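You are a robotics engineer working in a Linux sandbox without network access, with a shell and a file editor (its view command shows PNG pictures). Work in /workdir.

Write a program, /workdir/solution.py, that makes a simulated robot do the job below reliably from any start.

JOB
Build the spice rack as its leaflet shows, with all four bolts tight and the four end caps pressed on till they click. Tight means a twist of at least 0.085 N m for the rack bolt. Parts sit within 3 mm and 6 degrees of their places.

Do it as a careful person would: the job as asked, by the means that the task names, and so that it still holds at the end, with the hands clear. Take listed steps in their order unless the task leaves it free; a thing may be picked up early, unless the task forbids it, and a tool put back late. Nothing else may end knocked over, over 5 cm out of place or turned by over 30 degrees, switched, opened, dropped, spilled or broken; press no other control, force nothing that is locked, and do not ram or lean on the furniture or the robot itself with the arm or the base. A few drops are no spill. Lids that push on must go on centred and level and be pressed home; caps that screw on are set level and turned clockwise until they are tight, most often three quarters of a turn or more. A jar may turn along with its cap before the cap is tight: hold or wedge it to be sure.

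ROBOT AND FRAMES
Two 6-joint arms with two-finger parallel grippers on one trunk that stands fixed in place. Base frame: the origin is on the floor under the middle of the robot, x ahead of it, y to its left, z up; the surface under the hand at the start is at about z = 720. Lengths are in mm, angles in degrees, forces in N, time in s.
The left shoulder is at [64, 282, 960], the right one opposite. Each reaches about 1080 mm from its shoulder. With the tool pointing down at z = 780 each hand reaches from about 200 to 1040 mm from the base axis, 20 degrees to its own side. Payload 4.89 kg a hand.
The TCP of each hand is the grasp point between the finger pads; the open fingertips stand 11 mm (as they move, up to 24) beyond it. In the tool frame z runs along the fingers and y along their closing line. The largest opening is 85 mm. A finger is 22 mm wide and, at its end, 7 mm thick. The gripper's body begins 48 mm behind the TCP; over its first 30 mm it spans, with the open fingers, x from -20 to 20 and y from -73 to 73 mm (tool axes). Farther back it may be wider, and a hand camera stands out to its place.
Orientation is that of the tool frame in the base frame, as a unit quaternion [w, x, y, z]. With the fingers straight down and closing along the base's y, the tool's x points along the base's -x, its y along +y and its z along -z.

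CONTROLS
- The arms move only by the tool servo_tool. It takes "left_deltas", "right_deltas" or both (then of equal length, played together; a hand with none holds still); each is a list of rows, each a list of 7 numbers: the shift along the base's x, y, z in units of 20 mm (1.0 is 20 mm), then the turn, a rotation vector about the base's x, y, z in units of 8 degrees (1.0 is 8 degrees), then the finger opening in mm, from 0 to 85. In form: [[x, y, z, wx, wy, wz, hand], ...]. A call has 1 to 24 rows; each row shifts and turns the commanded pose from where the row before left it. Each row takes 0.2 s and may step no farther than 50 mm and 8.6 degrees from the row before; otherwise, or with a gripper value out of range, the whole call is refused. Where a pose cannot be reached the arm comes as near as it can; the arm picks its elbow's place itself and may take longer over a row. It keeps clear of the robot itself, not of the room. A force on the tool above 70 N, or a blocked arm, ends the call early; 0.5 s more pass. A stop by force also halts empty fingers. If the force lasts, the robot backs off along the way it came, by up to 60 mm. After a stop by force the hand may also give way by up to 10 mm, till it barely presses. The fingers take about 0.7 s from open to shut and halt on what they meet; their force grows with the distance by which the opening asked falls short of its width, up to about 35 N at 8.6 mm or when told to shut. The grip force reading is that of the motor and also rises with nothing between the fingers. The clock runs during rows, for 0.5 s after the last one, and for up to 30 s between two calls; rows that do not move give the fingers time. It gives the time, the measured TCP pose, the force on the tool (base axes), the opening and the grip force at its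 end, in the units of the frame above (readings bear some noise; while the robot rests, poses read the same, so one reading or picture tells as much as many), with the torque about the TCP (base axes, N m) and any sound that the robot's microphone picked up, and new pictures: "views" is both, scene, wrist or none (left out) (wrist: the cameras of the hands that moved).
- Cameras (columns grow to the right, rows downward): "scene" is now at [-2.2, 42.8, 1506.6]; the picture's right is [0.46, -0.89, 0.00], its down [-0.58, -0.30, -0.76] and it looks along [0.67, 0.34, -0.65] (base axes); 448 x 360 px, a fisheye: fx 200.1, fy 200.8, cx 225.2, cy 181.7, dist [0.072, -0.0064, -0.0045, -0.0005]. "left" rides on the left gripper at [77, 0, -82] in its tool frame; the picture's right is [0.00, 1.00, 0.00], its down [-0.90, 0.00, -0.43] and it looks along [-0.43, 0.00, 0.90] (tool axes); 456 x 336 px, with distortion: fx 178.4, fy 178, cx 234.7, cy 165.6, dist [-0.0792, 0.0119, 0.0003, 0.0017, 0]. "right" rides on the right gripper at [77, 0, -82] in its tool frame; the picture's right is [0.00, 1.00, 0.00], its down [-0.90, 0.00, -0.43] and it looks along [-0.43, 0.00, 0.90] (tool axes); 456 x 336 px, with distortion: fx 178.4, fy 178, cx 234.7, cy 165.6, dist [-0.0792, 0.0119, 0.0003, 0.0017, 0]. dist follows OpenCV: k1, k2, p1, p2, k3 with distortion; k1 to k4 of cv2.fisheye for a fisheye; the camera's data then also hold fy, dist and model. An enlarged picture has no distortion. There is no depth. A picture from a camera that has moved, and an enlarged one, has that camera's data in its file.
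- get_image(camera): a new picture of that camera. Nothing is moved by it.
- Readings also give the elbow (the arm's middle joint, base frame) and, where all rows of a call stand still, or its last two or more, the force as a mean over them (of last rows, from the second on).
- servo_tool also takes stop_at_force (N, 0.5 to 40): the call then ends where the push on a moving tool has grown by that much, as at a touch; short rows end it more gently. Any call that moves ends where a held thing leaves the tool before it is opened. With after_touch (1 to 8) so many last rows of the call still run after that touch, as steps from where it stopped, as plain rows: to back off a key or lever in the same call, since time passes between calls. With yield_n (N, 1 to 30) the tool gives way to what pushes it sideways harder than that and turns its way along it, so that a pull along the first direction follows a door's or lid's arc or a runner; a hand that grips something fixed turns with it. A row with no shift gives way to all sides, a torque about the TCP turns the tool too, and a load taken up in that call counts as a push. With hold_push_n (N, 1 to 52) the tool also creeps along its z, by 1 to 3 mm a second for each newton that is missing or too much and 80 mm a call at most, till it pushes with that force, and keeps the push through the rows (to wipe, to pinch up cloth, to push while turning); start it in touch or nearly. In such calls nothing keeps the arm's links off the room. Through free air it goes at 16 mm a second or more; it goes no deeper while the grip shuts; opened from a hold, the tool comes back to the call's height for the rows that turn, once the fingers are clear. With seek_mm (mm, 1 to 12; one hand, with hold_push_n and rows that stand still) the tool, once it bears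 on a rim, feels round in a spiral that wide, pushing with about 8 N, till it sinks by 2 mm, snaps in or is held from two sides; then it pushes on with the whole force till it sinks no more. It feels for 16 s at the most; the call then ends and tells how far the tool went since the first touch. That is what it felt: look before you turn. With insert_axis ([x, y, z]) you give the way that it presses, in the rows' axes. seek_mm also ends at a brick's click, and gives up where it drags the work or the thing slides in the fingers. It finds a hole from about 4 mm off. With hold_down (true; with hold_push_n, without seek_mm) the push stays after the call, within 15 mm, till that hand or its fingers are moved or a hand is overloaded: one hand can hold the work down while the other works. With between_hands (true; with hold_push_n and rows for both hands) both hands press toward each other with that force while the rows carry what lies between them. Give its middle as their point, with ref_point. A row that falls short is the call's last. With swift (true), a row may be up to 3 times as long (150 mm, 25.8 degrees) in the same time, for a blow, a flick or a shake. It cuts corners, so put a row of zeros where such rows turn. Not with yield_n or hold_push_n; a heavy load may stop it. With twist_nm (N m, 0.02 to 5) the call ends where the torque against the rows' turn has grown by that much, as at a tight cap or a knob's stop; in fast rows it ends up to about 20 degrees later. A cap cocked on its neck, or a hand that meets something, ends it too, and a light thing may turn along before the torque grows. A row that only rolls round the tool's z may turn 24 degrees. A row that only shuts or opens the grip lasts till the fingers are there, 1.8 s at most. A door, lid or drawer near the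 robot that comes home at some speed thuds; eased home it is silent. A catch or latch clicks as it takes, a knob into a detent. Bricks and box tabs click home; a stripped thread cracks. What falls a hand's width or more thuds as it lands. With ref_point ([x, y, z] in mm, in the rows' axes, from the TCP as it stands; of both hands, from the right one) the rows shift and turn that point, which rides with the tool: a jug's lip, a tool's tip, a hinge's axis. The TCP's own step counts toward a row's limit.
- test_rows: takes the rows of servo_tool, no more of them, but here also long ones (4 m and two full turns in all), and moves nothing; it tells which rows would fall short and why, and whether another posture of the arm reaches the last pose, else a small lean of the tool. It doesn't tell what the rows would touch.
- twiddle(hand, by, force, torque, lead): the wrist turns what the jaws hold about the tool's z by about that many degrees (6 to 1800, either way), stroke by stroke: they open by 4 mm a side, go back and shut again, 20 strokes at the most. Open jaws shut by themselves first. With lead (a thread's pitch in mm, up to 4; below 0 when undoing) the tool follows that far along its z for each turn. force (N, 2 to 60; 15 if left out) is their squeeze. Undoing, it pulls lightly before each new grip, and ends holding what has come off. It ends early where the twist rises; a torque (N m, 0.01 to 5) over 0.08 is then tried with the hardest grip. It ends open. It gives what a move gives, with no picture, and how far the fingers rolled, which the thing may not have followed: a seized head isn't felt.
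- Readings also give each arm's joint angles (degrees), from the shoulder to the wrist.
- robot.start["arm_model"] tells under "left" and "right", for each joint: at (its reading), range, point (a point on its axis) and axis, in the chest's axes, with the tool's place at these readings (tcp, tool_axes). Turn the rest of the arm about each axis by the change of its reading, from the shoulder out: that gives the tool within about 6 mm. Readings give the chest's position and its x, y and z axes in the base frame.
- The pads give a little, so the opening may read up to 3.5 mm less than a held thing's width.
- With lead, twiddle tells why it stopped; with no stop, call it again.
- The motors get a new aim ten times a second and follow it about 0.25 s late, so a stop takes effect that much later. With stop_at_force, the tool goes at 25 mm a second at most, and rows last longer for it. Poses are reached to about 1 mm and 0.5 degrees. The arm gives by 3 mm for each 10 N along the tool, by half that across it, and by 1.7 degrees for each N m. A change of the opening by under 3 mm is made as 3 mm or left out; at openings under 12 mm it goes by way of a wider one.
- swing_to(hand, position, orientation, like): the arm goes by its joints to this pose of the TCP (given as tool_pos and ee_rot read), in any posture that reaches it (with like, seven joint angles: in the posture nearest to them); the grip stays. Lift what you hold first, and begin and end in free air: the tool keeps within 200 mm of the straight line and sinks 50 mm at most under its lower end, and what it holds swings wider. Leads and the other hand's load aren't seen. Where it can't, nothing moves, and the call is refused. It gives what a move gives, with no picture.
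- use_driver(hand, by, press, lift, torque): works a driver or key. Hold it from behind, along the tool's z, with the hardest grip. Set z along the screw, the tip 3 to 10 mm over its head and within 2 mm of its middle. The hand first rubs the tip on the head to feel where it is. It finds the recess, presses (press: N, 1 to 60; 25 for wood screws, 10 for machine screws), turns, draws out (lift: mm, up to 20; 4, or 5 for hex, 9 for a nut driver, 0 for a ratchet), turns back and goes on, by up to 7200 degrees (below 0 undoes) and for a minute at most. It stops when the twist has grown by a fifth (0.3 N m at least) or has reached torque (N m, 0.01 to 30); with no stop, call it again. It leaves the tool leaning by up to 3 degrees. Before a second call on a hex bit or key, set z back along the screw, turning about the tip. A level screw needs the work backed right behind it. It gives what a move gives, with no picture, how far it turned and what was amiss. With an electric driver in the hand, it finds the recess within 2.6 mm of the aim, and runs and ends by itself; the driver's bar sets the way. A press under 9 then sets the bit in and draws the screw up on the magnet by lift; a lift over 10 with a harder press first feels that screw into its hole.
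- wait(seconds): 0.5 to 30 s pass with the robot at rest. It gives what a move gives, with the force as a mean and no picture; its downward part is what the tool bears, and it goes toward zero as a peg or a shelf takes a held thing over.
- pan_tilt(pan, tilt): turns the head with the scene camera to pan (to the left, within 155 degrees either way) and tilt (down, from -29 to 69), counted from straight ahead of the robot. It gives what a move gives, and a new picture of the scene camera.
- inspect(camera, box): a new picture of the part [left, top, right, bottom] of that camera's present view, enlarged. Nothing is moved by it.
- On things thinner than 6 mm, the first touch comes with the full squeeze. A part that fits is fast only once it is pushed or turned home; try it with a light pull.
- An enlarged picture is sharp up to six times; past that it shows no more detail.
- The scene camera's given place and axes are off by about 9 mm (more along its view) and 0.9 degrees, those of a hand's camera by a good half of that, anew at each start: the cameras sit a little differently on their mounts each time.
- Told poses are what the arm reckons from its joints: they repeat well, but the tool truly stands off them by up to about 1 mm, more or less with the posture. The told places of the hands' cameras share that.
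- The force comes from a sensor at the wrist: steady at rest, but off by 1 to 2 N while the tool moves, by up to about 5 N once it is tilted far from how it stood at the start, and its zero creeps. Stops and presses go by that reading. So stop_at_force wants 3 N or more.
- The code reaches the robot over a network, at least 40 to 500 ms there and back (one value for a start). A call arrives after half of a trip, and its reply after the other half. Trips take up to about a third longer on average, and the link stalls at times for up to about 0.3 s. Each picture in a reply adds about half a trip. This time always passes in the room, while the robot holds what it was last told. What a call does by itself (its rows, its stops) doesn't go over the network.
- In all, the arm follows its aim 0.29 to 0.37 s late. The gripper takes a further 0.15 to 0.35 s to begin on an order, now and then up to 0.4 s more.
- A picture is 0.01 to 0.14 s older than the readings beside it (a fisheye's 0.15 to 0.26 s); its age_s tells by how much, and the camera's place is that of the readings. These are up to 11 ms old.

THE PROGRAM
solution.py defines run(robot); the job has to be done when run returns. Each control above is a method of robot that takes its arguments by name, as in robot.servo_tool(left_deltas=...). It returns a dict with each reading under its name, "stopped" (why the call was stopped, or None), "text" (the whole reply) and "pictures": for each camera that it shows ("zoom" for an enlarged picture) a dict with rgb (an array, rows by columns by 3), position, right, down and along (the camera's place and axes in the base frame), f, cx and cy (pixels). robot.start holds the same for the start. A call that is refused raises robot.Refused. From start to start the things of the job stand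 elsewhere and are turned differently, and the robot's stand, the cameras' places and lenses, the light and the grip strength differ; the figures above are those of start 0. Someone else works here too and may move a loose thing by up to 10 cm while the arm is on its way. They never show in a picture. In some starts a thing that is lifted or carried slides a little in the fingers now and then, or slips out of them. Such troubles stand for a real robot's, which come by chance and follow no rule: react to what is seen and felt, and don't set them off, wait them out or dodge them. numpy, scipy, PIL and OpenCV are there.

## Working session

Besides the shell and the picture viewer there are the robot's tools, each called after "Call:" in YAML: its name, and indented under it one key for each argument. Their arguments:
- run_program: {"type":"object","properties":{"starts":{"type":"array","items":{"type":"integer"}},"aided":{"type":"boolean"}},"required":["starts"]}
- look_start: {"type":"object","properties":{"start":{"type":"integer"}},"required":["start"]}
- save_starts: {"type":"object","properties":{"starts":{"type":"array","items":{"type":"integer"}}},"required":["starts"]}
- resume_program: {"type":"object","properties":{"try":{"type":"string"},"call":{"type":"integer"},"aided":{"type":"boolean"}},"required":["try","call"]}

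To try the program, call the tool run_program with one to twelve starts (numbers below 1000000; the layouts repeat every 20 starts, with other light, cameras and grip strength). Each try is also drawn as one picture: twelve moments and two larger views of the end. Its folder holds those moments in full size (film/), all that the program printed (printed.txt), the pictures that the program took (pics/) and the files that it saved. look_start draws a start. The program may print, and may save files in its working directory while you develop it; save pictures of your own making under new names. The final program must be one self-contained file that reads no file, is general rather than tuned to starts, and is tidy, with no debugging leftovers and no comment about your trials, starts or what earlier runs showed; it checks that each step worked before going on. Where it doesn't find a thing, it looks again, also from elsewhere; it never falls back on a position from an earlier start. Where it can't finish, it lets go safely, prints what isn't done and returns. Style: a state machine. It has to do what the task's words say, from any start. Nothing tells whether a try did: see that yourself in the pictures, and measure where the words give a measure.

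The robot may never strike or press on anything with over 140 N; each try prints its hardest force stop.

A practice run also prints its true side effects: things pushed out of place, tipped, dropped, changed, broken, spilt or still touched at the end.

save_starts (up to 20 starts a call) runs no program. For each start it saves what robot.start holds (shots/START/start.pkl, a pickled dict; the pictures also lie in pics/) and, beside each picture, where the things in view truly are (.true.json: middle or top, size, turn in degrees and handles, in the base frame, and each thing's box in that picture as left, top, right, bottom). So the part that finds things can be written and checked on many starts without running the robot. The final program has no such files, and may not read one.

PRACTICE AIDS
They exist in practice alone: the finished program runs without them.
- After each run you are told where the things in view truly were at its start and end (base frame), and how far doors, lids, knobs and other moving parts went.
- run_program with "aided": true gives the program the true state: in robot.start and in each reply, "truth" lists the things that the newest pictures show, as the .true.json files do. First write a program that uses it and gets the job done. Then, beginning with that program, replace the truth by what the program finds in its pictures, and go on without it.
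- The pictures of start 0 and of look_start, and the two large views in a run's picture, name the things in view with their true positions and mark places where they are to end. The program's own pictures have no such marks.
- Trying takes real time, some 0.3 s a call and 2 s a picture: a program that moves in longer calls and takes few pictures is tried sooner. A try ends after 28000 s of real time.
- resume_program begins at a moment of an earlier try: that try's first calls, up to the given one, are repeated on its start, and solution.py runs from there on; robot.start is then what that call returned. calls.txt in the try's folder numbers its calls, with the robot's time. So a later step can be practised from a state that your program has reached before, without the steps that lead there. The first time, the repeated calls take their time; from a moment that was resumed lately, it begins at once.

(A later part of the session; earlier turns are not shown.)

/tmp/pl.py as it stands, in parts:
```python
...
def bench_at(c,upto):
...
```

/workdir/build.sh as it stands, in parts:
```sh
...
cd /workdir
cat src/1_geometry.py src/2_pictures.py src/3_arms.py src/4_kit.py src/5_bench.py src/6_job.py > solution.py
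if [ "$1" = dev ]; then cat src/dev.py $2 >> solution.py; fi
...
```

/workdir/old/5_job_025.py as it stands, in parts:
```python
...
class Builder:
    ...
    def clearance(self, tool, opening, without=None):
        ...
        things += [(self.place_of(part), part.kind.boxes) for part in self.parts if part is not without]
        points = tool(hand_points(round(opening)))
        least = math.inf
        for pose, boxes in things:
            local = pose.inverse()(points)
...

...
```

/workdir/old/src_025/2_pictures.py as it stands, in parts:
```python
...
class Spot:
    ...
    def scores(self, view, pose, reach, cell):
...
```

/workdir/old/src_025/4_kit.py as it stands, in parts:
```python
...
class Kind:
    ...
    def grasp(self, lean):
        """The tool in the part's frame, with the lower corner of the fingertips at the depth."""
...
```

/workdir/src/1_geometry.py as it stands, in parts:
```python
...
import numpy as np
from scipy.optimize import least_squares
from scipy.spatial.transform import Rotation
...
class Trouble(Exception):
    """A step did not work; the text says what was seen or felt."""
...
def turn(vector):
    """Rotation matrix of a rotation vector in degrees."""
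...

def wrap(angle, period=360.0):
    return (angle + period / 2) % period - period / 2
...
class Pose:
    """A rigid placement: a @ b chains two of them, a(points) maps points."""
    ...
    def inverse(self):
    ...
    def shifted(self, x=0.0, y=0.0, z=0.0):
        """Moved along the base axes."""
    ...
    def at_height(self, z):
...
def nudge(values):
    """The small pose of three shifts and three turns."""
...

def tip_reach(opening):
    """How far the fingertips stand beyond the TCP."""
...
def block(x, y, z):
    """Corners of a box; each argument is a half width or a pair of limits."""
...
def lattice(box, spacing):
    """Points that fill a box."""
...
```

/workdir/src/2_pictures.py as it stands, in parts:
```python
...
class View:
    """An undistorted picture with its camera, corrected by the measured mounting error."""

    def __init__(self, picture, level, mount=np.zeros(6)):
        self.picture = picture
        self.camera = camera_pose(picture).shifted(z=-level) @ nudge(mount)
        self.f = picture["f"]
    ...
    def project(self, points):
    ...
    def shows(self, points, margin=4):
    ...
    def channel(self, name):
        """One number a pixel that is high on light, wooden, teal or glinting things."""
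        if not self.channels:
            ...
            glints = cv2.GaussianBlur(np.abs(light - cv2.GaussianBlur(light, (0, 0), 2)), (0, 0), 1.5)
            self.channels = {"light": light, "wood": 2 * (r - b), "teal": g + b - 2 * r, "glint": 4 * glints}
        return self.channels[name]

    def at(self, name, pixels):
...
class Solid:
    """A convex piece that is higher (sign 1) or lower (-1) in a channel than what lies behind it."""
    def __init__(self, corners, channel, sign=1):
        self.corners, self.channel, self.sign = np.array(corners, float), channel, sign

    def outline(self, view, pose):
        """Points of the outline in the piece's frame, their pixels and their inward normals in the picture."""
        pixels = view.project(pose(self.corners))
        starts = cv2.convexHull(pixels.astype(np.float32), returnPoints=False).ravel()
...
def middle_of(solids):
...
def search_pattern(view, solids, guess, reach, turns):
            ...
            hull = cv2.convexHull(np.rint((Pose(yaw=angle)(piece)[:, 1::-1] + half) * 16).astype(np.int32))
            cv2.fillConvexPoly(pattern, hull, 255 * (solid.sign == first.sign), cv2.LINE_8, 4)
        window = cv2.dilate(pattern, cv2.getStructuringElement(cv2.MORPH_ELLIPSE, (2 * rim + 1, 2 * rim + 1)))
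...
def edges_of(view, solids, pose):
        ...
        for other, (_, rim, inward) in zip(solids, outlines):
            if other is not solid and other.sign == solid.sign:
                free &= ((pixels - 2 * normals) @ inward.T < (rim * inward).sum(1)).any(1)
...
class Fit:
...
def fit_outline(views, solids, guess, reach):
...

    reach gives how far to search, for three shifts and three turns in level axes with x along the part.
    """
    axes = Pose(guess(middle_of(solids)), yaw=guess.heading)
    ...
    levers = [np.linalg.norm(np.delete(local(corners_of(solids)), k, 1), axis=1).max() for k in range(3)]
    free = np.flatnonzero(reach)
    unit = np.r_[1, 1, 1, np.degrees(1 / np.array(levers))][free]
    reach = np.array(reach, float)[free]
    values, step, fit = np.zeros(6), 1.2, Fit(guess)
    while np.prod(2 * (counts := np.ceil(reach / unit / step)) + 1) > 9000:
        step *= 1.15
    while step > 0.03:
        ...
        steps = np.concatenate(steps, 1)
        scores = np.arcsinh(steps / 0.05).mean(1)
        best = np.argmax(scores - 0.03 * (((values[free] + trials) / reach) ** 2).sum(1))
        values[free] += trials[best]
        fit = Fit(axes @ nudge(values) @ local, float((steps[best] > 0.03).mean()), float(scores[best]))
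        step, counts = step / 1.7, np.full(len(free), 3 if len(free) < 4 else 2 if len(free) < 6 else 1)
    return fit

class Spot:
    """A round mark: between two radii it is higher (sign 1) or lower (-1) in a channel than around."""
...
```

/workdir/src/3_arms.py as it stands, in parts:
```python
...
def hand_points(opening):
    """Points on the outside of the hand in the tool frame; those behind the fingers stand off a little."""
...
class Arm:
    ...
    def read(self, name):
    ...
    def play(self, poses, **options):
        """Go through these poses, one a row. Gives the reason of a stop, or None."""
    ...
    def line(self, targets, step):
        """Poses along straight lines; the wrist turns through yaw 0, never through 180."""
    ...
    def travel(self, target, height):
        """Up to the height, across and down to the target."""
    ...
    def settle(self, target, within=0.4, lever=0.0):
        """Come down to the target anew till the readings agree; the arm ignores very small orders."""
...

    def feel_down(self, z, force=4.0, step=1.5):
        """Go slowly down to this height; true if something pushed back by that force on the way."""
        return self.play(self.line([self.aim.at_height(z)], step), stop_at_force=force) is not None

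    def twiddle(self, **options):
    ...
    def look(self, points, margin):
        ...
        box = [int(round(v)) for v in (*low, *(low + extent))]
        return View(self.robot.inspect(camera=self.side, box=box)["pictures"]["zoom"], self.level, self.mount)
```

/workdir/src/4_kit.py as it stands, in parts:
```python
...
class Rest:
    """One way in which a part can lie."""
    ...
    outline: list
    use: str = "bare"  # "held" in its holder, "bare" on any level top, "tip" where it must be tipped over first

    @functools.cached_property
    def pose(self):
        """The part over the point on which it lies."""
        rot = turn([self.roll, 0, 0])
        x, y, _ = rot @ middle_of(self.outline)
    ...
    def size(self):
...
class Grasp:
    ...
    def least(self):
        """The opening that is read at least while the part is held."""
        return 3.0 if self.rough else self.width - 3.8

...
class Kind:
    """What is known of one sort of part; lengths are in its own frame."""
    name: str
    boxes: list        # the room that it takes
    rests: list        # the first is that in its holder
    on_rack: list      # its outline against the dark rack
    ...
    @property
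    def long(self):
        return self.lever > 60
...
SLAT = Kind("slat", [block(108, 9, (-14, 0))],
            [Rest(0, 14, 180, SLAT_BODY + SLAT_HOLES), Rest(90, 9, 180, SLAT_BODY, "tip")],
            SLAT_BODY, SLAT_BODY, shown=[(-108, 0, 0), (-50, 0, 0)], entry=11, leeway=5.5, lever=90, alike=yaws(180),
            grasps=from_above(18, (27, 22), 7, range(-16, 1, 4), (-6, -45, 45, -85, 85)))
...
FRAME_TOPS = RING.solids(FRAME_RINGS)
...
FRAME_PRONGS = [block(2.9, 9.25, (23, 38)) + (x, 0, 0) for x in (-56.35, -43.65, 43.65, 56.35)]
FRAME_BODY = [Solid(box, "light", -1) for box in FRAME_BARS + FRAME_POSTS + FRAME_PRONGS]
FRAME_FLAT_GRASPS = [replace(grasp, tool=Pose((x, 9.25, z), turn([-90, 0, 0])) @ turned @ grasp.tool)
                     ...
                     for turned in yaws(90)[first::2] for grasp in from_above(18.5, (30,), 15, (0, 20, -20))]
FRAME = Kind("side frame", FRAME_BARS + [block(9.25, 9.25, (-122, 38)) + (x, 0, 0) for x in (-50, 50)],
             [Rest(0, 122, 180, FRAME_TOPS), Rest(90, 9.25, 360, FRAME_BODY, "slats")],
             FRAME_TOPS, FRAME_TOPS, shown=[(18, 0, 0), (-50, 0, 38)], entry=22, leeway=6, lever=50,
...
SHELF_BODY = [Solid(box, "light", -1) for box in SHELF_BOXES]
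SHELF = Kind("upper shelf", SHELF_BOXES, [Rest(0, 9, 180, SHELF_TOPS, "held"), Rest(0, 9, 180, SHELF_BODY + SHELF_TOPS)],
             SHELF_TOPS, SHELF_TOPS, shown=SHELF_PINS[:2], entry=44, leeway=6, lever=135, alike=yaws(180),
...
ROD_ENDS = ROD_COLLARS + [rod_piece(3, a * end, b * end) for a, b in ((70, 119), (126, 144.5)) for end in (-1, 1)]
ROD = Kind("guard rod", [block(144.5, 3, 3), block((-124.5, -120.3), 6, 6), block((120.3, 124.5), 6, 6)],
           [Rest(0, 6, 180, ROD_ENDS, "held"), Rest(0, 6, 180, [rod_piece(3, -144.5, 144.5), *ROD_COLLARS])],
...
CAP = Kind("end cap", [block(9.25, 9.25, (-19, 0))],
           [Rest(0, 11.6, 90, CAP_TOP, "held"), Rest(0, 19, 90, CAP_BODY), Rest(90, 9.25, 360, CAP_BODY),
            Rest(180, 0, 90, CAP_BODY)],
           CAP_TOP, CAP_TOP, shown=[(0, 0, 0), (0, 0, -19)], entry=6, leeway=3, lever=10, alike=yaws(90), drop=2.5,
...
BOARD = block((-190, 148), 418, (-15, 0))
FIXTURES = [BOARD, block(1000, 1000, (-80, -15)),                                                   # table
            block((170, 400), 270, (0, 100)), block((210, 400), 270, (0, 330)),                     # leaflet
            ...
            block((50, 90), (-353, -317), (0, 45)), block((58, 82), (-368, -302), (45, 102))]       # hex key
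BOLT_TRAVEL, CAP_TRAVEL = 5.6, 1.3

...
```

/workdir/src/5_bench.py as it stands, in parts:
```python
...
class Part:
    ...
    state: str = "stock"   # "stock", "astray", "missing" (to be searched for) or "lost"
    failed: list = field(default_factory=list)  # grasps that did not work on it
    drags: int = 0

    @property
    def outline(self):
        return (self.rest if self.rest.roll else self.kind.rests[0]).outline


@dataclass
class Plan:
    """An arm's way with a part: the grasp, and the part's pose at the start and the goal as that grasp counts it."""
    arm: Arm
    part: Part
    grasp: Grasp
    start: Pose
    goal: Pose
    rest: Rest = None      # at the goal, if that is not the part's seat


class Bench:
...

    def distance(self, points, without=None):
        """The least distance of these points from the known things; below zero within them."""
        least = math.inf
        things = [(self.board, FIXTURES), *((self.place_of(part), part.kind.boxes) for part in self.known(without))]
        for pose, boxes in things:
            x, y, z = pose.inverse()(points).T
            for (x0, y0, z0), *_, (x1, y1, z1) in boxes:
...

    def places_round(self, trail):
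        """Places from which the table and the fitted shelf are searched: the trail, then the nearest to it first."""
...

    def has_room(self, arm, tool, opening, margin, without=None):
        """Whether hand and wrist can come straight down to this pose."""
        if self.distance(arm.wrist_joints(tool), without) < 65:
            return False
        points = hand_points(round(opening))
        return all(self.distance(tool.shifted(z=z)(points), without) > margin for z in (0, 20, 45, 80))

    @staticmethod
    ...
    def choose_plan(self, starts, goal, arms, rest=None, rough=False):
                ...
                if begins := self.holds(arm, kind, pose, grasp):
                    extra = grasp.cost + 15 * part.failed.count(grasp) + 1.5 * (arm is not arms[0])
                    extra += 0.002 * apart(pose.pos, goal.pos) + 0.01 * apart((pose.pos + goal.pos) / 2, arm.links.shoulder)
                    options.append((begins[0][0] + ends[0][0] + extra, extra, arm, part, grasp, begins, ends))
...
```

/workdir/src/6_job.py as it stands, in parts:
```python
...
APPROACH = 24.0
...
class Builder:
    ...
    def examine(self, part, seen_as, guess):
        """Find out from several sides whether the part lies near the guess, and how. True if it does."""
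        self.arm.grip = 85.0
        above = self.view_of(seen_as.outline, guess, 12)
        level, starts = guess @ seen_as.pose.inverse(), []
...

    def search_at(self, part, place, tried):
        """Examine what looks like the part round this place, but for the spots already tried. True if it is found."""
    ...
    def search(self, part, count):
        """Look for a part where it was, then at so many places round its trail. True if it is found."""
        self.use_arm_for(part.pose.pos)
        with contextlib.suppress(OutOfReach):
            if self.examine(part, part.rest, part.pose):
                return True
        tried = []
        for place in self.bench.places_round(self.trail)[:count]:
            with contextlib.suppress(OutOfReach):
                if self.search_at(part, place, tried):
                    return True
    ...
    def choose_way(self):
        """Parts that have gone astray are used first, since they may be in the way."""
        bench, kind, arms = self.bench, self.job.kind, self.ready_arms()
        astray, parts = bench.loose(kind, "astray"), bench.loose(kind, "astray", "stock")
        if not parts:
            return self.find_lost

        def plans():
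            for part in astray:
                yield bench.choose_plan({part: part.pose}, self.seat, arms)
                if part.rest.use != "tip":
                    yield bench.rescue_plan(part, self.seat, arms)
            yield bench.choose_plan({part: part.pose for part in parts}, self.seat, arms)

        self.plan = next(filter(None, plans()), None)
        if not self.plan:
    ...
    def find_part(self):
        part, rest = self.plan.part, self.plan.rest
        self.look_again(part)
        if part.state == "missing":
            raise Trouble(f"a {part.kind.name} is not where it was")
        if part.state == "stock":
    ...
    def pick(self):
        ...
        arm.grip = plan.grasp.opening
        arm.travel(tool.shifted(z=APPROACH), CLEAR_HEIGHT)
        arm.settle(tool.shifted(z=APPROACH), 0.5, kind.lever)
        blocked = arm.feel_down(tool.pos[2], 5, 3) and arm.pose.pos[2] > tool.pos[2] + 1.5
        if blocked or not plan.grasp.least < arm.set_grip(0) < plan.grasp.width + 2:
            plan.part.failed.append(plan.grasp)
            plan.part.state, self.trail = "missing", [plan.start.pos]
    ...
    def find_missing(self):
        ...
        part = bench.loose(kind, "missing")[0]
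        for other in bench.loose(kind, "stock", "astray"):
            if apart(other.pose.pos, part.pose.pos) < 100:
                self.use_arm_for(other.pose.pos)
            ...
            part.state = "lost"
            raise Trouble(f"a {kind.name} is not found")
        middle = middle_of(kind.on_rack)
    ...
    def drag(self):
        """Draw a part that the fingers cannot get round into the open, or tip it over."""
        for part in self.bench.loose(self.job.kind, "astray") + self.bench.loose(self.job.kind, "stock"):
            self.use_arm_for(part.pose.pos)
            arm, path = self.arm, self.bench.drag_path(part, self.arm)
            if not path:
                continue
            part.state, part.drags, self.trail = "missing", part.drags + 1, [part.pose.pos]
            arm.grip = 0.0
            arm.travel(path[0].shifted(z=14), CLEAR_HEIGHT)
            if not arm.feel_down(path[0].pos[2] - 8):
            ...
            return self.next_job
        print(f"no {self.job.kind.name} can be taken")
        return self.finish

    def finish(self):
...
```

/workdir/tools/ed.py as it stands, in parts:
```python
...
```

View /tmp/m.png

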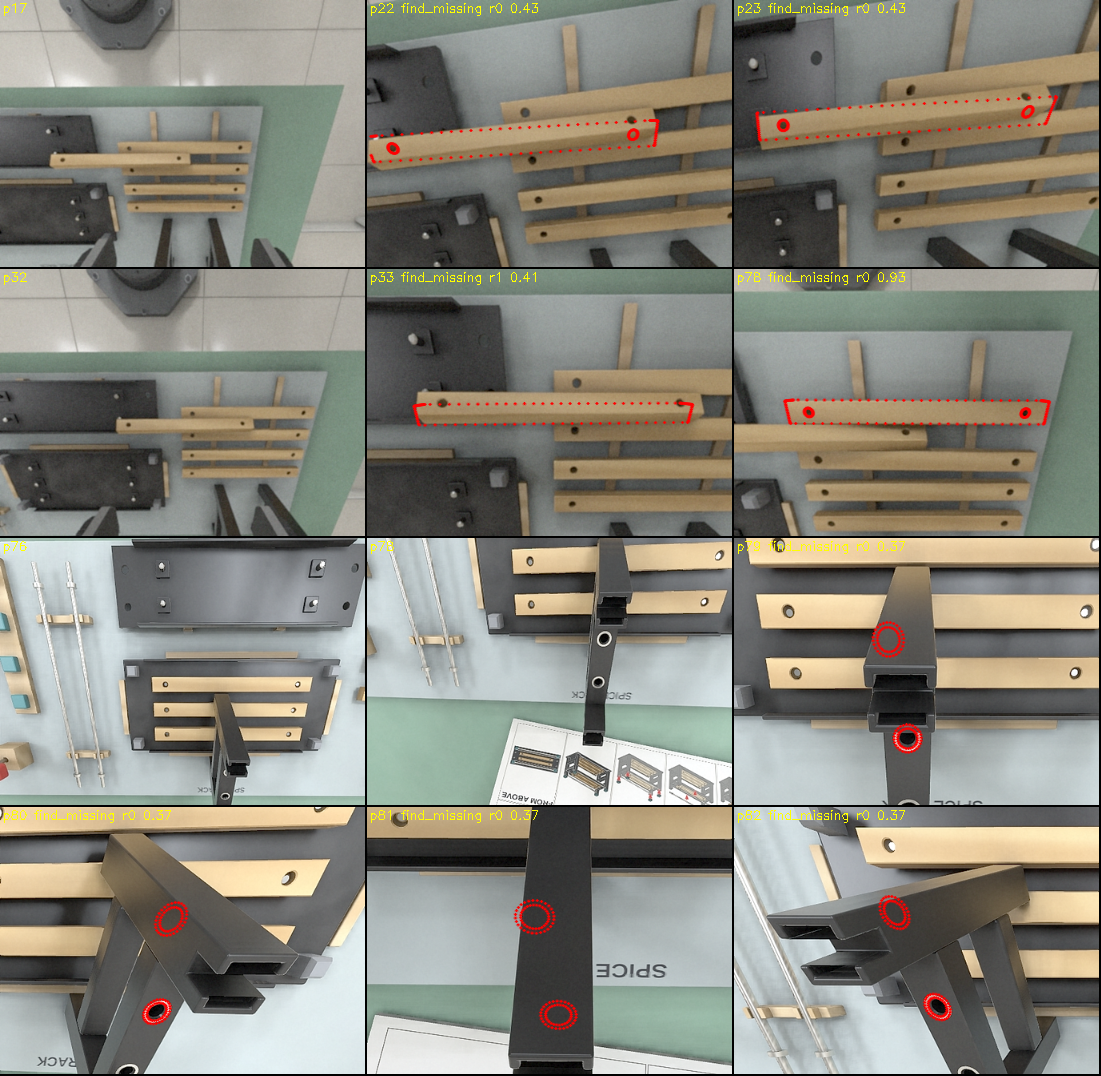

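```bash
cd /workdir && cp -r src old/src_029 && python3 - <<'EOF'
exec(open('/workdir/tools/ed.py').read())
edit('1_geometry.py',('from scipy.optimize import least_squares','from scipy.optimize import differential_evolution, least_squares'))
edit('2_pictures.py',
('high on light, wooden, teal or glinting things','high on light, dark, wooden, teal or glinting things'),
('''self.channels = {"light": light, "wood": 2 * (r - b), "teal": g + b - 2 * r, "glint": 4 * glints}
        return self.channels[name]
''','''self.channels = {"light": light, "dark": -light, "wood": 2 * (r - b), "teal": g + b - 2 * r,
                             "glint": 4 * glints}
        return self.channels[name]

    def discount(self, name, scenery, ground):
        """Blank out a channel on the known things that are high in it, and mark what else stands out from the ground.

        scenery holds the corners and the channel of each known piece, from low to high.
        """
        known = np.zeros(self.size[::-1], np.uint8)
        for corners, look in scenery:
            cv2.fillConvexPoly(known, cv2.convexHull(np.int32(self.project(corners).round())), int(look == name))
        rim = 2 * round(2 * self.f / self.camera.pos[2]) + 1
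        self.channel(name)[cv2.dilate(known, np.ones((rim, rim))) > 0] = np.nan
        plain = np.nanmedian(self.at(name, self.project([ground[self.shows(ground)]])))
        self.channels["new"] = np.pad(np.nan_to_num(np.clip((self.channel(name) - plain) / 0.06 - 2.5, -1, 1))[1:-1, 1:-1], 1)
'''),
('''self.corners, self.channel, self.sign = np.array(corners, float), channel, sign
''','''self.corners, self.channel, self.sign = np.array(corners, float), channel, sign

    def like(self, other):
        return (self.channel, self.sign) == (other.channel, other.sign)
'''),
('255 * (solid.sign == first.sign)','255 * solid.like(first)'),
('if other is not solid and other.sign == solid.sign:','if other is not solid and other.like(solid):'),
('''    reach gives how far to search, for three shifts and three turns in level axes with x along the part.
''','''    reach gives how far to search, for three shifts and three turns in level axes with x along the part,
    or as one length by which any of them may move the outline.
'''),
('''    free = np.flatnonzero(reach)
    unit = np.r_[1, 1, 1, np.degrees(1 / np.array(levers))][free]
    reach = np.array(reach, float)[free]
''','''    unit = np.r_[1, 1, 1, np.degrees(1 / np.array(levers))]
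    reach = reach * unit if np.isscalar(reach) else np.array(reach, float)
    free = np.flatnonzero(reach)
    unit, reach = unit[free], reach[free]
'''),
('''        scores = np.arcsinh(steps / 0.05).mean(1)
''','''        scores = np.arcsinh(np.nan_to_num(steps, nan=0.04) / 0.05).mean(1)
'''),
('''        fit = Fit(axes @ nudge(values) @ local, float((steps[best] > 0.03).mean()), float(scores[best]))
''','''        share = (steps[best] > 0.03).sum() / max(np.isfinite(steps[best]).sum(), 0.3 * steps.shape[1])
        fit = Fit(axes @ nudge(values) @ local, float(share), float(scores[best]))
'''),
('''class Spot:''','''def fit_region(views, points, bounds):
    """Place and angles (roll, pitch, heading), within bounds, that lay these points on what is new in the pictures.

    Also gives how well they do, from -1 to 1.
    """
    def cost(values):
        rots = Rotation.from_euler("xyz", values[3:].T, degrees=True).as_matrix()
        moved = (points @ rots.transpose(0, 2, 1) + values[:3].T[:, None]).astype(np.float32)
        return -np.mean([view.at("new", view.project(moved)) for view in views], axis=(0, 2))

    best = min((differential_evolution(cost, bounds, maxiter=150, popsize=15, tol=0.003, seed=seed, polish=False,
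                                       updating="deferred", vectorized=True) for seed in range(8)),
               key=lambda result: result.fun)
    return best.x[:3], best.x[3:], -float(best.fun)


class Spot:'''))
s=open('src/4_kit.py').read()
a=s.index('FIXTURES = ['); b=s.index('BOLT_TRAVEL, CAP')
s=s[:a]+'''FIXTURES = {
    "plain": [BOARD, block(1000, 1000, (-80, -15)),                                              # table
              block((170, 400), 270, (0, 100)), block((210, 400), 270, (0, 330))],               # leaflet
    "dark": [block(65, 150, (0, 8)), *(block(2, 121, (0, 20)) + (x, 0, 0) for x in (-63, 63))],  # base
    "wood": [block((-76, -67), 90, (0, 14)), *(block(40, 5, (0, 14)) + (0, y, 0) for y in (-157, 157)),  # holders
             *(block((-183, -3), 5, (0, 6)) + (0, y, 0) for y in (245, 345)),
             *(block((-183, -97), 6, (0, 8)) + (0, y, 0) for y in (-60, 60)),
             *(block(7, 7, (0, 14)) + (x, y, 0) for x in (22, 122) for y in (260, 350)),
             *(block(4, (-255, -187), (0, 22)) + (x, 0, 0) for x in (-110, 70)),
             block((-178, -40), (-378, -353), (0, 16)), block((-174, 5), (-318, -287), (0, 10.4)),
             block((50, 90), (-353, -317), (0, 45)), block((58, 82), (-368, -302), (45, 102))]}  # hex key
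'''+s[b:]
s=s.replace('Solid(box, "light", -1)','Solid(box, "dark")')
s=s.replace('''    name: str
    boxes''','''    name: str
    look: str          # the channel in which it is high
    boxes''')
for k,l in (('slat','wood'),('side frame','dark'),('upper shelf','dark'),('bolt','glint'),('guard rod','glint'),('end cap','teal')):
    s=s.replace('Kind("%s", '%k,'Kind("%s", "%s", '%(k,l))
open('src/4_kit.py','w').write(s)
edit('5_bench.py',
('''    def distance(self, points, without=None):''','''    def things(self, without):
        """Pose, boxes and look of each known thing."""
        return [*((self.board, boxes, look) for look, boxes in FIXTURES.items()),
                *((self.place_of(part), part.kind.boxes, part.kind.look) for part in self.known(without))]

    def distance(self, points, without=None):'''),
('''        things = [(self.board, FIXTURES), *((self.place_of(part), part.kind.boxes) for part in self.known(without))]
        for pose, boxes in things:
''','''        for pose, boxes, _ in self.things(without):
'''),
('''    def places_round(self''','''    def discount(self, part, views):
        """Leave the known things out of these views, so that the part stands out."""
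        scenery = [(pose(box), look) for pose, boxes, look in self.things(part) for box in boxes if look != "plain"]
        scenery.sort(key=lambda piece: piece[0][:, 2].max())
        for view in views:
            view.discount(part.kind.look, scenery, self.board(lattice(BOARD * (1, 1, 0), 10)))

    def places_round(self'''))
EOF
cat > /tmp/ev.py <<'EOF'
exec(open('/tmp/pl.py').read().split("if __name__")[0])
def vw(run,ps,level,mount):
    z=zooms('/workdir/runs/'+run); return [View(load(z[p-1]),level,np.array(mount)) for p in ps]
def ev(v):
    e=v.channels['new']; im=v.picture['rgb'].copy()//2
    im[...,0]+=np.uint8(127*np.clip(e,0,1)); im[...,2]+=np.uint8(100*(e==0)); return im
if __name__=='__main__':
    b,j=bench_at((659.8,-20.1),0); p=b.parts[0]; p.state='missing'
    V=vw('029_start21',(17,26,32,22),735.3,[0.99,0.08,-3.32,0.27,0.08,0.32]); b.discount(p,V); ims=[ev(v) for v in V]
    b,j=bench_at((760.1,79.8),3); p=b.parts[5]; p.state='missing'
    V=vw('029_start35',(74,76,78,84),735.2,[3.74,-1.12,-2.65,-0.4,-0.52,0.04]); b.discount(p,V); ims+=[ev(v) for v in V]
    sheet([cv2.resize(i,None,fx=.8,fy=.8) for i in ims],4)
EOF
python3 /tmp/ev.py
```

```text
(no output)
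```

View /tmp/m.png

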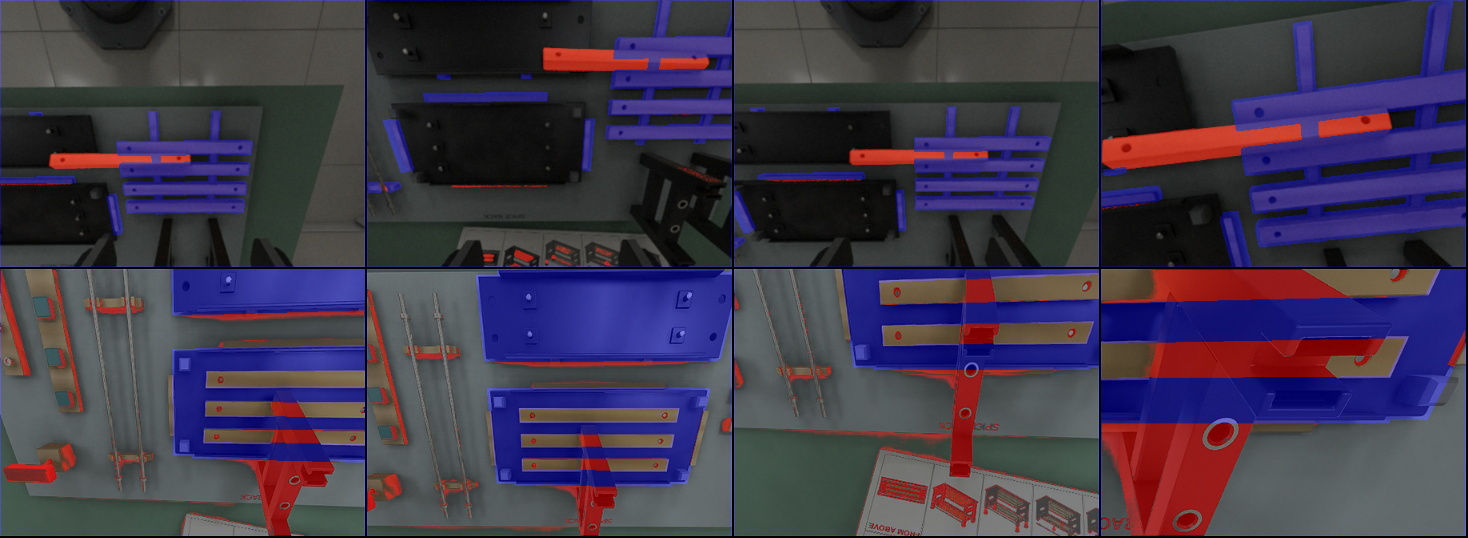

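```bash
cd /workdir && python3 - <<'EOF'
exec(open('/workdir/tools/ed.py').read())
edit('4_kit.py',
('''[block((-76, -67), 90, (0, 14)), *(block(40, 5, (0, 14)) + (0, y, 0) for y in (-157, 157)),  # holders
''','''[*(block(4.5, 90, (0, 14)) + (x, 0, 0) for x in (-71.5, 71.5)),                      # holders
             *(block(40, 5, (0, 14)) + (0, y, 0) for y in (-157, 157)),
'''),
('''[Rest(0, 122, 180, FRAME_TOPS), Rest(90''','''[Rest(0, 122, 180, FRAME_TOPS, "pegged"), Rest(0, 122, 180, FRAME_BODY + FRAME_TOPS),
              Rest(90'''),
('''    @functools.cached_property
    def points(self):
        return np.concatenate([lattice(box, 9) for box in self.boxes])
''','''    @property
    def large(self):
        return self.look in ("wood", "dark")

    @functools.cached_property
    def points(self):
        return np.concatenate([lattice(box, 9) for box in self.boxes])

    @functools.cached_property
    def core(self):
        """Some points well within the part."""
        points = np.concatenate([lattice(box - 0.4 * np.ptp(box, axis=0).min() * np.sign(box - box.mean(0)) / 2, 7)
                                 for box in self.boxes])
        return np.random.default_rng(0).permutation(points)[:160]
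'''),
('''    def long(self):''','''    def long(self):'''))
edit('5_bench.py',
('''    def has_room(self''','''    def outline_large(self, part, views, middle, reach):
        """The best fit of a large part, at any slant within reach of this point, with its rest; None if it is not seen."""
        kind = part.kind
        centre = middle_of(kind.rests[-1].outline)
        self.discount(part, views)
        bounds = [*((v - reach, v + reach) for v in middle[:2]), (-10, 190), (-45, 135), (-50, 50), (-200, 200)]
        place, (roll, pitch, heading), share = fit_region(views, kind.core - centre, bounds)
        if share < 0.15:
            return None
        axis, fits = Pose(place, yaw=heading) @ Pose(rot=turn([0, pitch, 0])), []
        for rest in (rest for rest in kind.rests if rest.use not in ("held", "pegged")):
            for angle in range(rest.roll - 30, rest.roll + 31, 30) if kind is SLAT else [roll] * (abs(roll - rest.roll) < 55):
                pose = axis @ Pose(rot=turn([angle, 0, 0])) @ Pose(-centre)
                fits.append((fit_outline(views, rest.outline, pose, 5), rest))
        return max(fits, key=lambda result: result[0].score, default=None)

    def has_room(self'''))
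EOF
cat > /tmp/de.py <<'EOF'
exec(open('/tmp/ev.py').read().split("if __name__")[0])
ims=[]
for run,ps,lv,mt,c,upto,k,mid in (('029_start21',(17,26,32,22),735.3,[0.99,0.08,-3.32,0.27,0.08,0.32],(659.8,-20.1),0,0,(600,110,20)),('029_start35',(74,76,78,84),735.2,[3.74,-1.12,-2.65,-0.4,-0.52,0.04],(760.1,79.8),3,5,(770,0,20))):
    b,j=bench_at(c,upto); p=b.parts[k]; p.state='missing'; V=vw(run,ps,lv,mt); t=time.time()
    fit,rest=b.outline_large(p,V,np.array(mid),110)
    print(fit.pose(middle_of(p.kind.rests[-1].outline))+(0,0,735),Rotation.from_matrix(fit.pose.rot).as_euler('xyz',degrees=True),fit.share,fit.score,rest.roll,'%.1fs'%(time.time()-t))
    ims+=[overlay(v,rest.outline,fit.pose,'',.8) for v in V]
sheet(ims,4)
EOF
python3 /tmp/de.py
```

```text
Traceback (most recent call last):
  File "/tmp/de.py", line 1, in <module>
    exec(open('/tmp/ev.py').read().split("if __name__")[0])
    ~~~~^^^^^^^^^^^^^^^^^^^^^^^^^^^^^^^^^^^^^^^^^^^^^^^^^^^
  File "<string>", line 1
    exec(open('/tmp/pl.py').read().split("
                                         ^
SyntaxError: unterminated string literal (detected at line 1)
```

View /tmp/m.png

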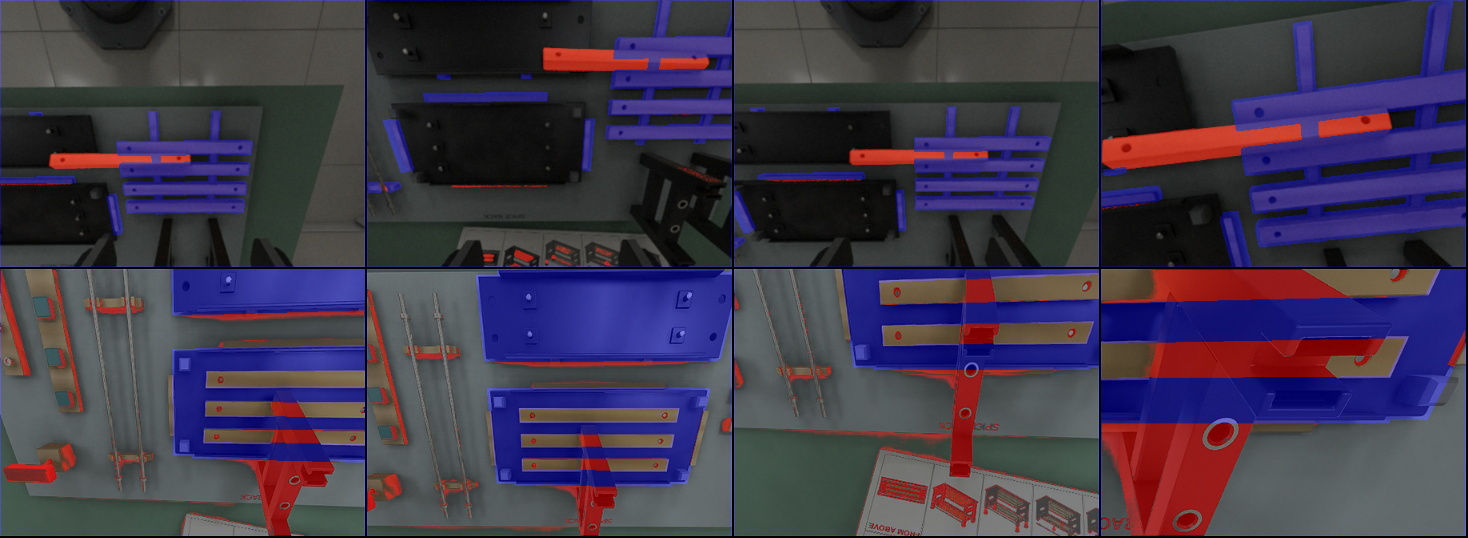

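```bash
cd /workdir && python3 - <<'EOF'
s=open('/tmp/pl.py').read().split("if __name__")[0]
s+='''def vw(run,ps,level,mount):
    z=zooms('/workdir/runs/'+run); return [View(load(z[p-1]),level,np.array(mount)) for p in ps]
def ev(v):
    e=v.channels['new']; im=v.picture['rgb'].copy()//2
    im[...,0]+=np.uint8(127*np.clip(e,0,1)); im[...,2]+=np.uint8(100*(e==0)); return im
'''
open('/workdir/tools/base.py','w').write(s)
EOF
sed -i "1s#.*#exec(open('/workdir/tools/base.py').read())#" /tmp/de.py && python3 /tmp/de.py
```

```text
[548.21 175.2  760.16] [-36.57   1.89  89.43] 0.8050847457627118 1.2406099282753977 0 2.8sTraceback (most recent call last):
  File "/tmp/de.py", line 5, in <module>
    fit,rest=b.outline_large(p,V,np.array(mid),110)
             ~~~~~~~~~~~~~~~^^^^^^^^^^^^^^^^^^^^^^^
  File "<string>", line 140, in outline_large
TypeError: can't multiply sequence by non-int of type 'numpy.bool'
```

View /tmp/m.png

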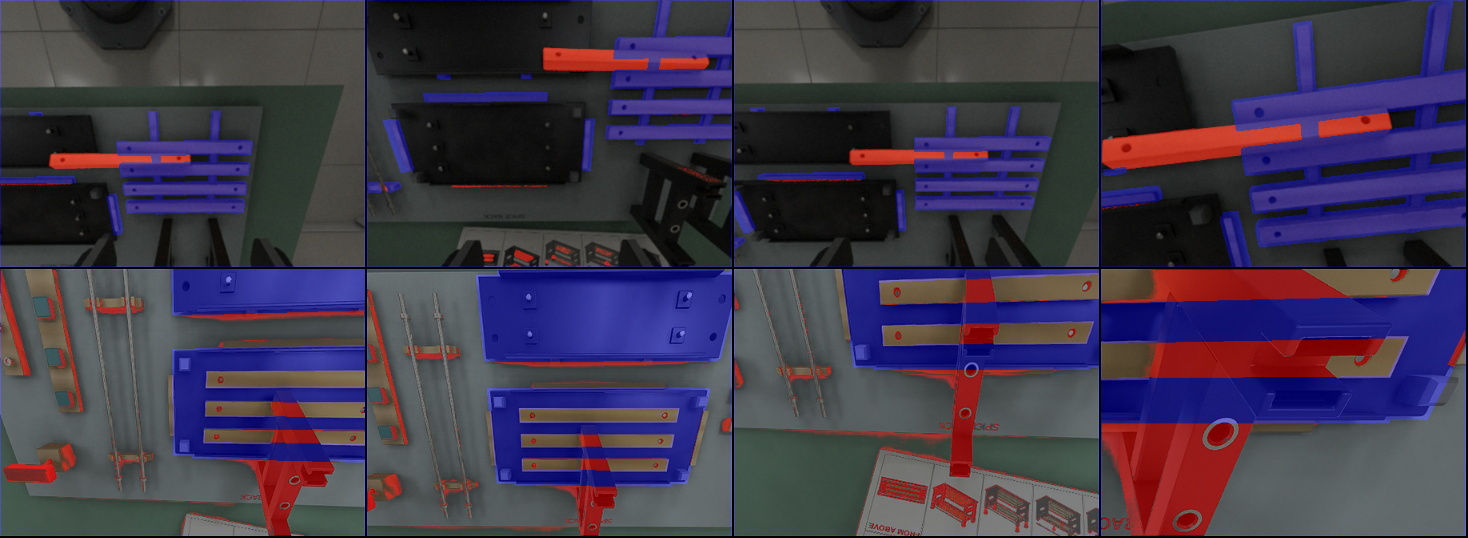

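```bash
cd /workdir && python3 - <<'EOF'
exec(open('/workdir/tools/ed.py').read())
edit('1_geometry.py',
('''def tip_reach(opening):''','''def way_out(tool):
    """The steepest way up that keeps to the plane of the finger pads."""
    way = (0, 0, 1) - tool.rot[2, 1] * tool.rot[:, 1]
    return way / np.linalg.norm(way)


def tip_reach(opening):'''),
('''    @property
    def heading(self):''','''    def rolled(self, pivot, angle):
        """Turned about its x axis through one of its points, till it has this roll."""
        _, pitch, heading = self.angles
        return Pose(self(pivot), angles_turn([angle, pitch, heading])) @ Pose(-pivot)

    @property
    def angles(self):
        """Roll, pitch and heading."""
        return Rotation.from_matrix(self.rot).as_euler("xyz", degrees=True)

    @property
    def heading(self):'''),
('''def wrap(angle''','''def angles_turn(angles):
    """Rotation matrix of roll, pitch and heading."""
    return Rotation.from_euler("xyz", angles, degrees=True).as_matrix()


def wrap(angle'''))
edit('2_pictures.py',
('''    def __init__(self, picture, level, mount=np.zeros(6)):
        self.picture = picture
''','''    def __init__(self, picture, level, mount=np.zeros(6), fingers=()):
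        self.picture, self.fingers = picture, fingers
'''),
('''for corners, look in scenery:''','''for corners, look in [*scenery, *((finger, name) for finger in self.fingers)]:'''),
('''        self.channels["new"] = np.pad(np.nan_to_num(np.clip((self.channel(name) - plain) / 0.06 - 2.5, -1, 1))[1:-1, 1:-1], 1)
''','''        new = np.nan_to_num(np.clip((self.channel(name) - plain - 0.15) / 0.06, -1, 1))
        self.channels["new"] = np.pad(new[1:-1, 1:-1], 1)
'''),
('''    """Place and angles (roll, pitch, heading), within bounds, that lay these points on what is new in the pictures.

    Also gives how well they do, from -1 to 1.
    """
    def cost(values):
        rots = Rotation.from_euler("xyz", values[3:].T, degrees=True).as_matrix()
        moved = (points @ rots.transpose(0, 2, 1) + values[:3].T[:, None]).astype(np.float32)
''','''    """The pose that lays these points best on what is new in the pictures; bounds holds place and angles."""
    def cost(values):
        moved = points @ angles_turn(values[3:].T).transpose(0, 2, 1) + values[:3].T[:, None]
'''),
('''    return best.x[:3], best.x[3:], -float(best.fun)''','''    return Fit(Pose(best.x[:3], angles_turn(best.x[3:])), -float(best.fun))'''))
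edit('3_arms.py',
('''    def feel_down(self, z, force=4.0, step=1.5):
        """Go slowly down to this height; true if something pushed back by that force on the way."""
        return self.play(self.line([self.aim.at_height(z)], step), stop_at_force=force) is not None
''','''    def feel_down(self, z, force=4.0, step=1.5, way=np.array([0, 0, 1])):
        """Go slowly down to this height; true if something pushed back by that force on the way."""
        end = self.aim.shifted(*way * (z - self.aim.pos[2]) / way[2])
        return self.play(self.line([end], step), stop_at_force=force) is not None
'''),
('''        return View(self.robot.inspect(camera=self.side, box=box)["pictures"]["zoom"], self.level, self.mount)
''','''        hand = hand_points(round(self.read("opening")))
        fingers = [self.pose(hand[(side * hand[:, 1] > 5) & (hand[:, 2] > -50)]) for side in (-1, 1)]
        return View(self.robot.inspect(camera=self.side, box=box)["pictures"]["zoom"], self.level, self.mount, fingers)
'''))
edit('4_kit.py',('self.width - 3.8','self.width - 3.5'),
('''"held" in its holder, "bare" on any level top, "tip" where it must be tipped over first''','''"held" or "pegged" in its holder, "bare" on the board, on the lower "slats", or to "tip" over'''))
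s=open('src/5_bench.py').read()
a=s.index('    def outline_large'); b=s.index('    def has_room(self')
s=s[:a]+'''    def identify_large(self, part, views, middle, reach):
        """The best fit of a large part, at any slant within reach of this point, with its rest."""
        kind, fits = part.kind, [(Fit(part.pose), part.rest)]
        self.discount(part, views)
        bounds = [*((v - reach, v + reach) for v in middle[:2]), (-10, 190), (-45, 135), (-50, 50), (-200, 200)]
        region = fit_region(views, kind.core - kind.centre, bounds)
        for rest in kind.rests[-2:] if region.share > 0.15 else ():
            for roll in range(rest.roll - 30, rest.roll + 31, 30) if kind is SLAT else region.pose.angles[:1]:
                if abs(roll - rest.roll) < 55 and rest.use != "held":
                    pose = (region.pose @ Pose(-kind.centre)).rolled(kind.centre, roll)
                    fits.append((fit_outline(views, rest.outline, pose, 5), rest))
        return max(fits, key=lambda result: result[0].score)

'''+s[b:]
open('src/5_bench.py','w').write(s)
edit('4_kit.py',('''    @functools.cached_property
    def core(self):''','''    @functools.cached_property
    def centre(self):
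        return self.points.mean(0)

    @functools.cached_property
    def core(self):'''))
edit('5_bench.py',
('''        """Whether hand and wrist can come straight down to this pose."""''','''        """Whether hand and wrist can come down to this pose."""'''),
('''        points = hand_points(round(opening))
        return all(self.distance(tool.shifted(z=z)(points), without) > margin for z in (0, 20, 45, 80))
''','''        points = tool(hand_points(round(opening)))
        return all(self.distance(points + back * way_out(tool), without) > margin for back in (0, 20, 45, 80))
'''),
('''# grasps that did not work on it''','''# places on it at which a grasp did not work'''),
('''                    extra = grasp.cost + 15 * part.failed.count(grasp) + 1.5 * (arm is not arms[0])
''','''                    failures = sum(1 + (np.linalg.norm(begins[0][1](grasp.tool.pos) - place) < 20) + (other is grasp)
                                   for place, other in part.failed)
                    extra = grasp.cost + 15 * failures + 1.5 * (arm is not arms[0])
'''),
('''    def things(self''','''    def in_rack(self, part):
        """Whether some of the part is over the rack's base."""
        return bool(np.all(np.abs(self.rack.inverse()(part.pose(part.kind.points))[:, :2]) < (65, 150), 1).any())

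    def things(self'''))
edit('5_bench.py',('# places on it at which a grasp did not work','# places and grasps that did not work on it'))
edit('6_job.py',
('''    def search_at(self''','''    def trace(self, part, place):
        """Find a large part round this place however it lies, first from afar, then from near by. True if it is there."""
        kind, heading = part.kind, 0
        middle, points = place + (0, 0, 30), place + block(220, 220, 0)
        for reach, height in ((120, 340), (25, 240)):
            self.use_arm_for(middle)
            self.arm.grip = 85.0
            self.overlook(middle, heading, height)
            views = [self.arm.look(points, 25), *self.views_round(part, middle, points)]
            fit, rest = self.bench.identify_large(part, views, middle, reach)
            if len(views) < 2 or not fit.share:
                return False
            middle, points, heading = fit.pose(kind.centre), fit.pose(kind.points), fit.pose.heading + 90
        if fit.share < 0.55:
            return False
        part.pose = fit.pose.rolled(kind.centre, rest.roll) if kind is SLAT else fit.pose
        part.rest, part.state = rest, "astray"
        return True

    def search_at(self'''),
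('''        self.use_arm_for(part.pose.pos)
        with contextlib.suppress(OutOfReach):
            if self.examine(part, part.rest, part.pose):
                return True
        tried = []
''','''        large, tried = part.kind.large, []
        with contextlib.suppress(OutOfReach):
            if not large and self.examine(part, part.rest, part.pose):
                return True
'''),
('''                if self.search_at(part, place, tried):''','''                if self.trace(part, place) if large else self.search_at(part, place, tried):'''),
('''        self.arm.grip = 85.0
        above = self.view_of(seen_as''','''        self.use_arm_for(guess.pos)
        self.arm.grip = 85.0
        above = self.view_of(seen_as'''),
('''        """Parts that have gone astray are used first, since they may be in the way."""
        bench, kind, arms = self.bench, self.job.kind, self.ready_arms()
        astray, parts = bench.loose(kind, "astray"), bench.loose(kind, "astray", "stock")
        if not parts:
            return self.find_lost

        def plans():
            for part in astray:
                yield bench.choose_plan({part: part.pose}, self.seat, arms)
                if part.rest.use != "tip":
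                    yield bench.rescue_plan(part, self.seat, arms)
            yield bench.choose_plan({part: part.pose for part in parts}, self.seat, arms)
''','''        """Parts that have gone astray are used first, since they may be in the way."""
        bench, kind, arms = self.bench, self.job.kind, self.ready_arms()
        astray, stock = bench.loose(kind, "astray"), bench.loose(kind, "stock")
        if not astray and not stock:
            return self.find_lost

        def plans():
            for part in astray:
                if part.rest.use != "tip" and len(part.failed) < 3 * (part.drags + 1):
                    yield bench.choose_plan({part: part.pose}, self.seat, arms)
                    yield bench.rescue_plan(part, self.seat, arms)
            if stock and not any(bench.in_rack(part) and part.drags < 3 for part in astray):
                yield bench.choose_plan({part: part.pose for part in stock}, self.seat, arms)
'''),
('''        self.look_again(part)
        if part.state == "missing":''','''        if part.state == "stock" or not part.kind.large:
            self.look_again(part)
        if part.state == "missing":'''),
('''        arm.travel(tool.shifted(z=APPROACH), CLEAR_HEIGHT)
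        arm.settle(tool.shifted(z=APPROACH), 0.5, kind.lever)
        blocked = arm.feel_down(tool.pos[2], 5, 3) and arm.pose.pos[2] > tool.pos[2] + 1.5
''','''        above = tool.shifted(*APPROACH * way_out(tool))
        arm.travel(above, CLEAR_HEIGHT)
        arm.settle(above, 0.5, kind.lever)
        blocked = arm.feel_down(tool.pos[2], 5, 3, way_out(tool)) and arm.pose.pos[2] > tool.pos[2] + 1.5
'''),
('''plan.part.failed.append(plan.grasp)''','''plan.part.failed.append((tool.pos, plan.grasp))'''),
('''        for other in bench.loose(kind, "stock", "astray"):
            if apart''','''        for other in bench.loose(kind, "stock"):
            if apart'''),
('''            arm, path = self.arm, self.bench.drag_path(part, self.arm)
            if not path:
                continue
            part.state, part.drags, self.trail = "missing", part.drags + 1, [part.pose.pos]
''','''            arm, path = self.arm, self.bench.drag_path(part, self.arm)
            part.drags += 1
            if not path:
                continue
            part.state, self.trail = "missing", [part.pose.pos]
'''),
('''        print(f"no {self.job.kind.name} can be taken")
        return self.finish
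''','''        raise Trouble(f"no {self.job.kind.name} can be taken")
'''),
('''in self.bench.loose(self.job.kind, "astray") + self.bench.loose(self.job.kind, "stock"):''','''in self.bench.loose(self.job.kind, "astray") or self.bench.loose(self.job.kind, "stock"):'''),
('f"a {part.kind.name} is not where it was"','f"the {part.kind.name} is not where it was"'),
('f"a {kind.name} is not found"','f"the {kind.name} is not found"'))
EOF
./build.sh && sed -i 's/outline_large/identify_large/; s/middle_of(p.kind.rests\[-1\].outline)/p.kind.centre/' /tmp/de.py && python3 /tmp/de.py
```

```text
1763 solution.py
[548.21 175.2  760.16] [-36.57   1.89  89.43] 0.8050847457627118 1.2406099282753977 0 2.5s
[844.31  84.75 745.55] [  9.83 -11.48  -4.03] 0.27629513343799056 0.4421545949547216 0 2.4s
```

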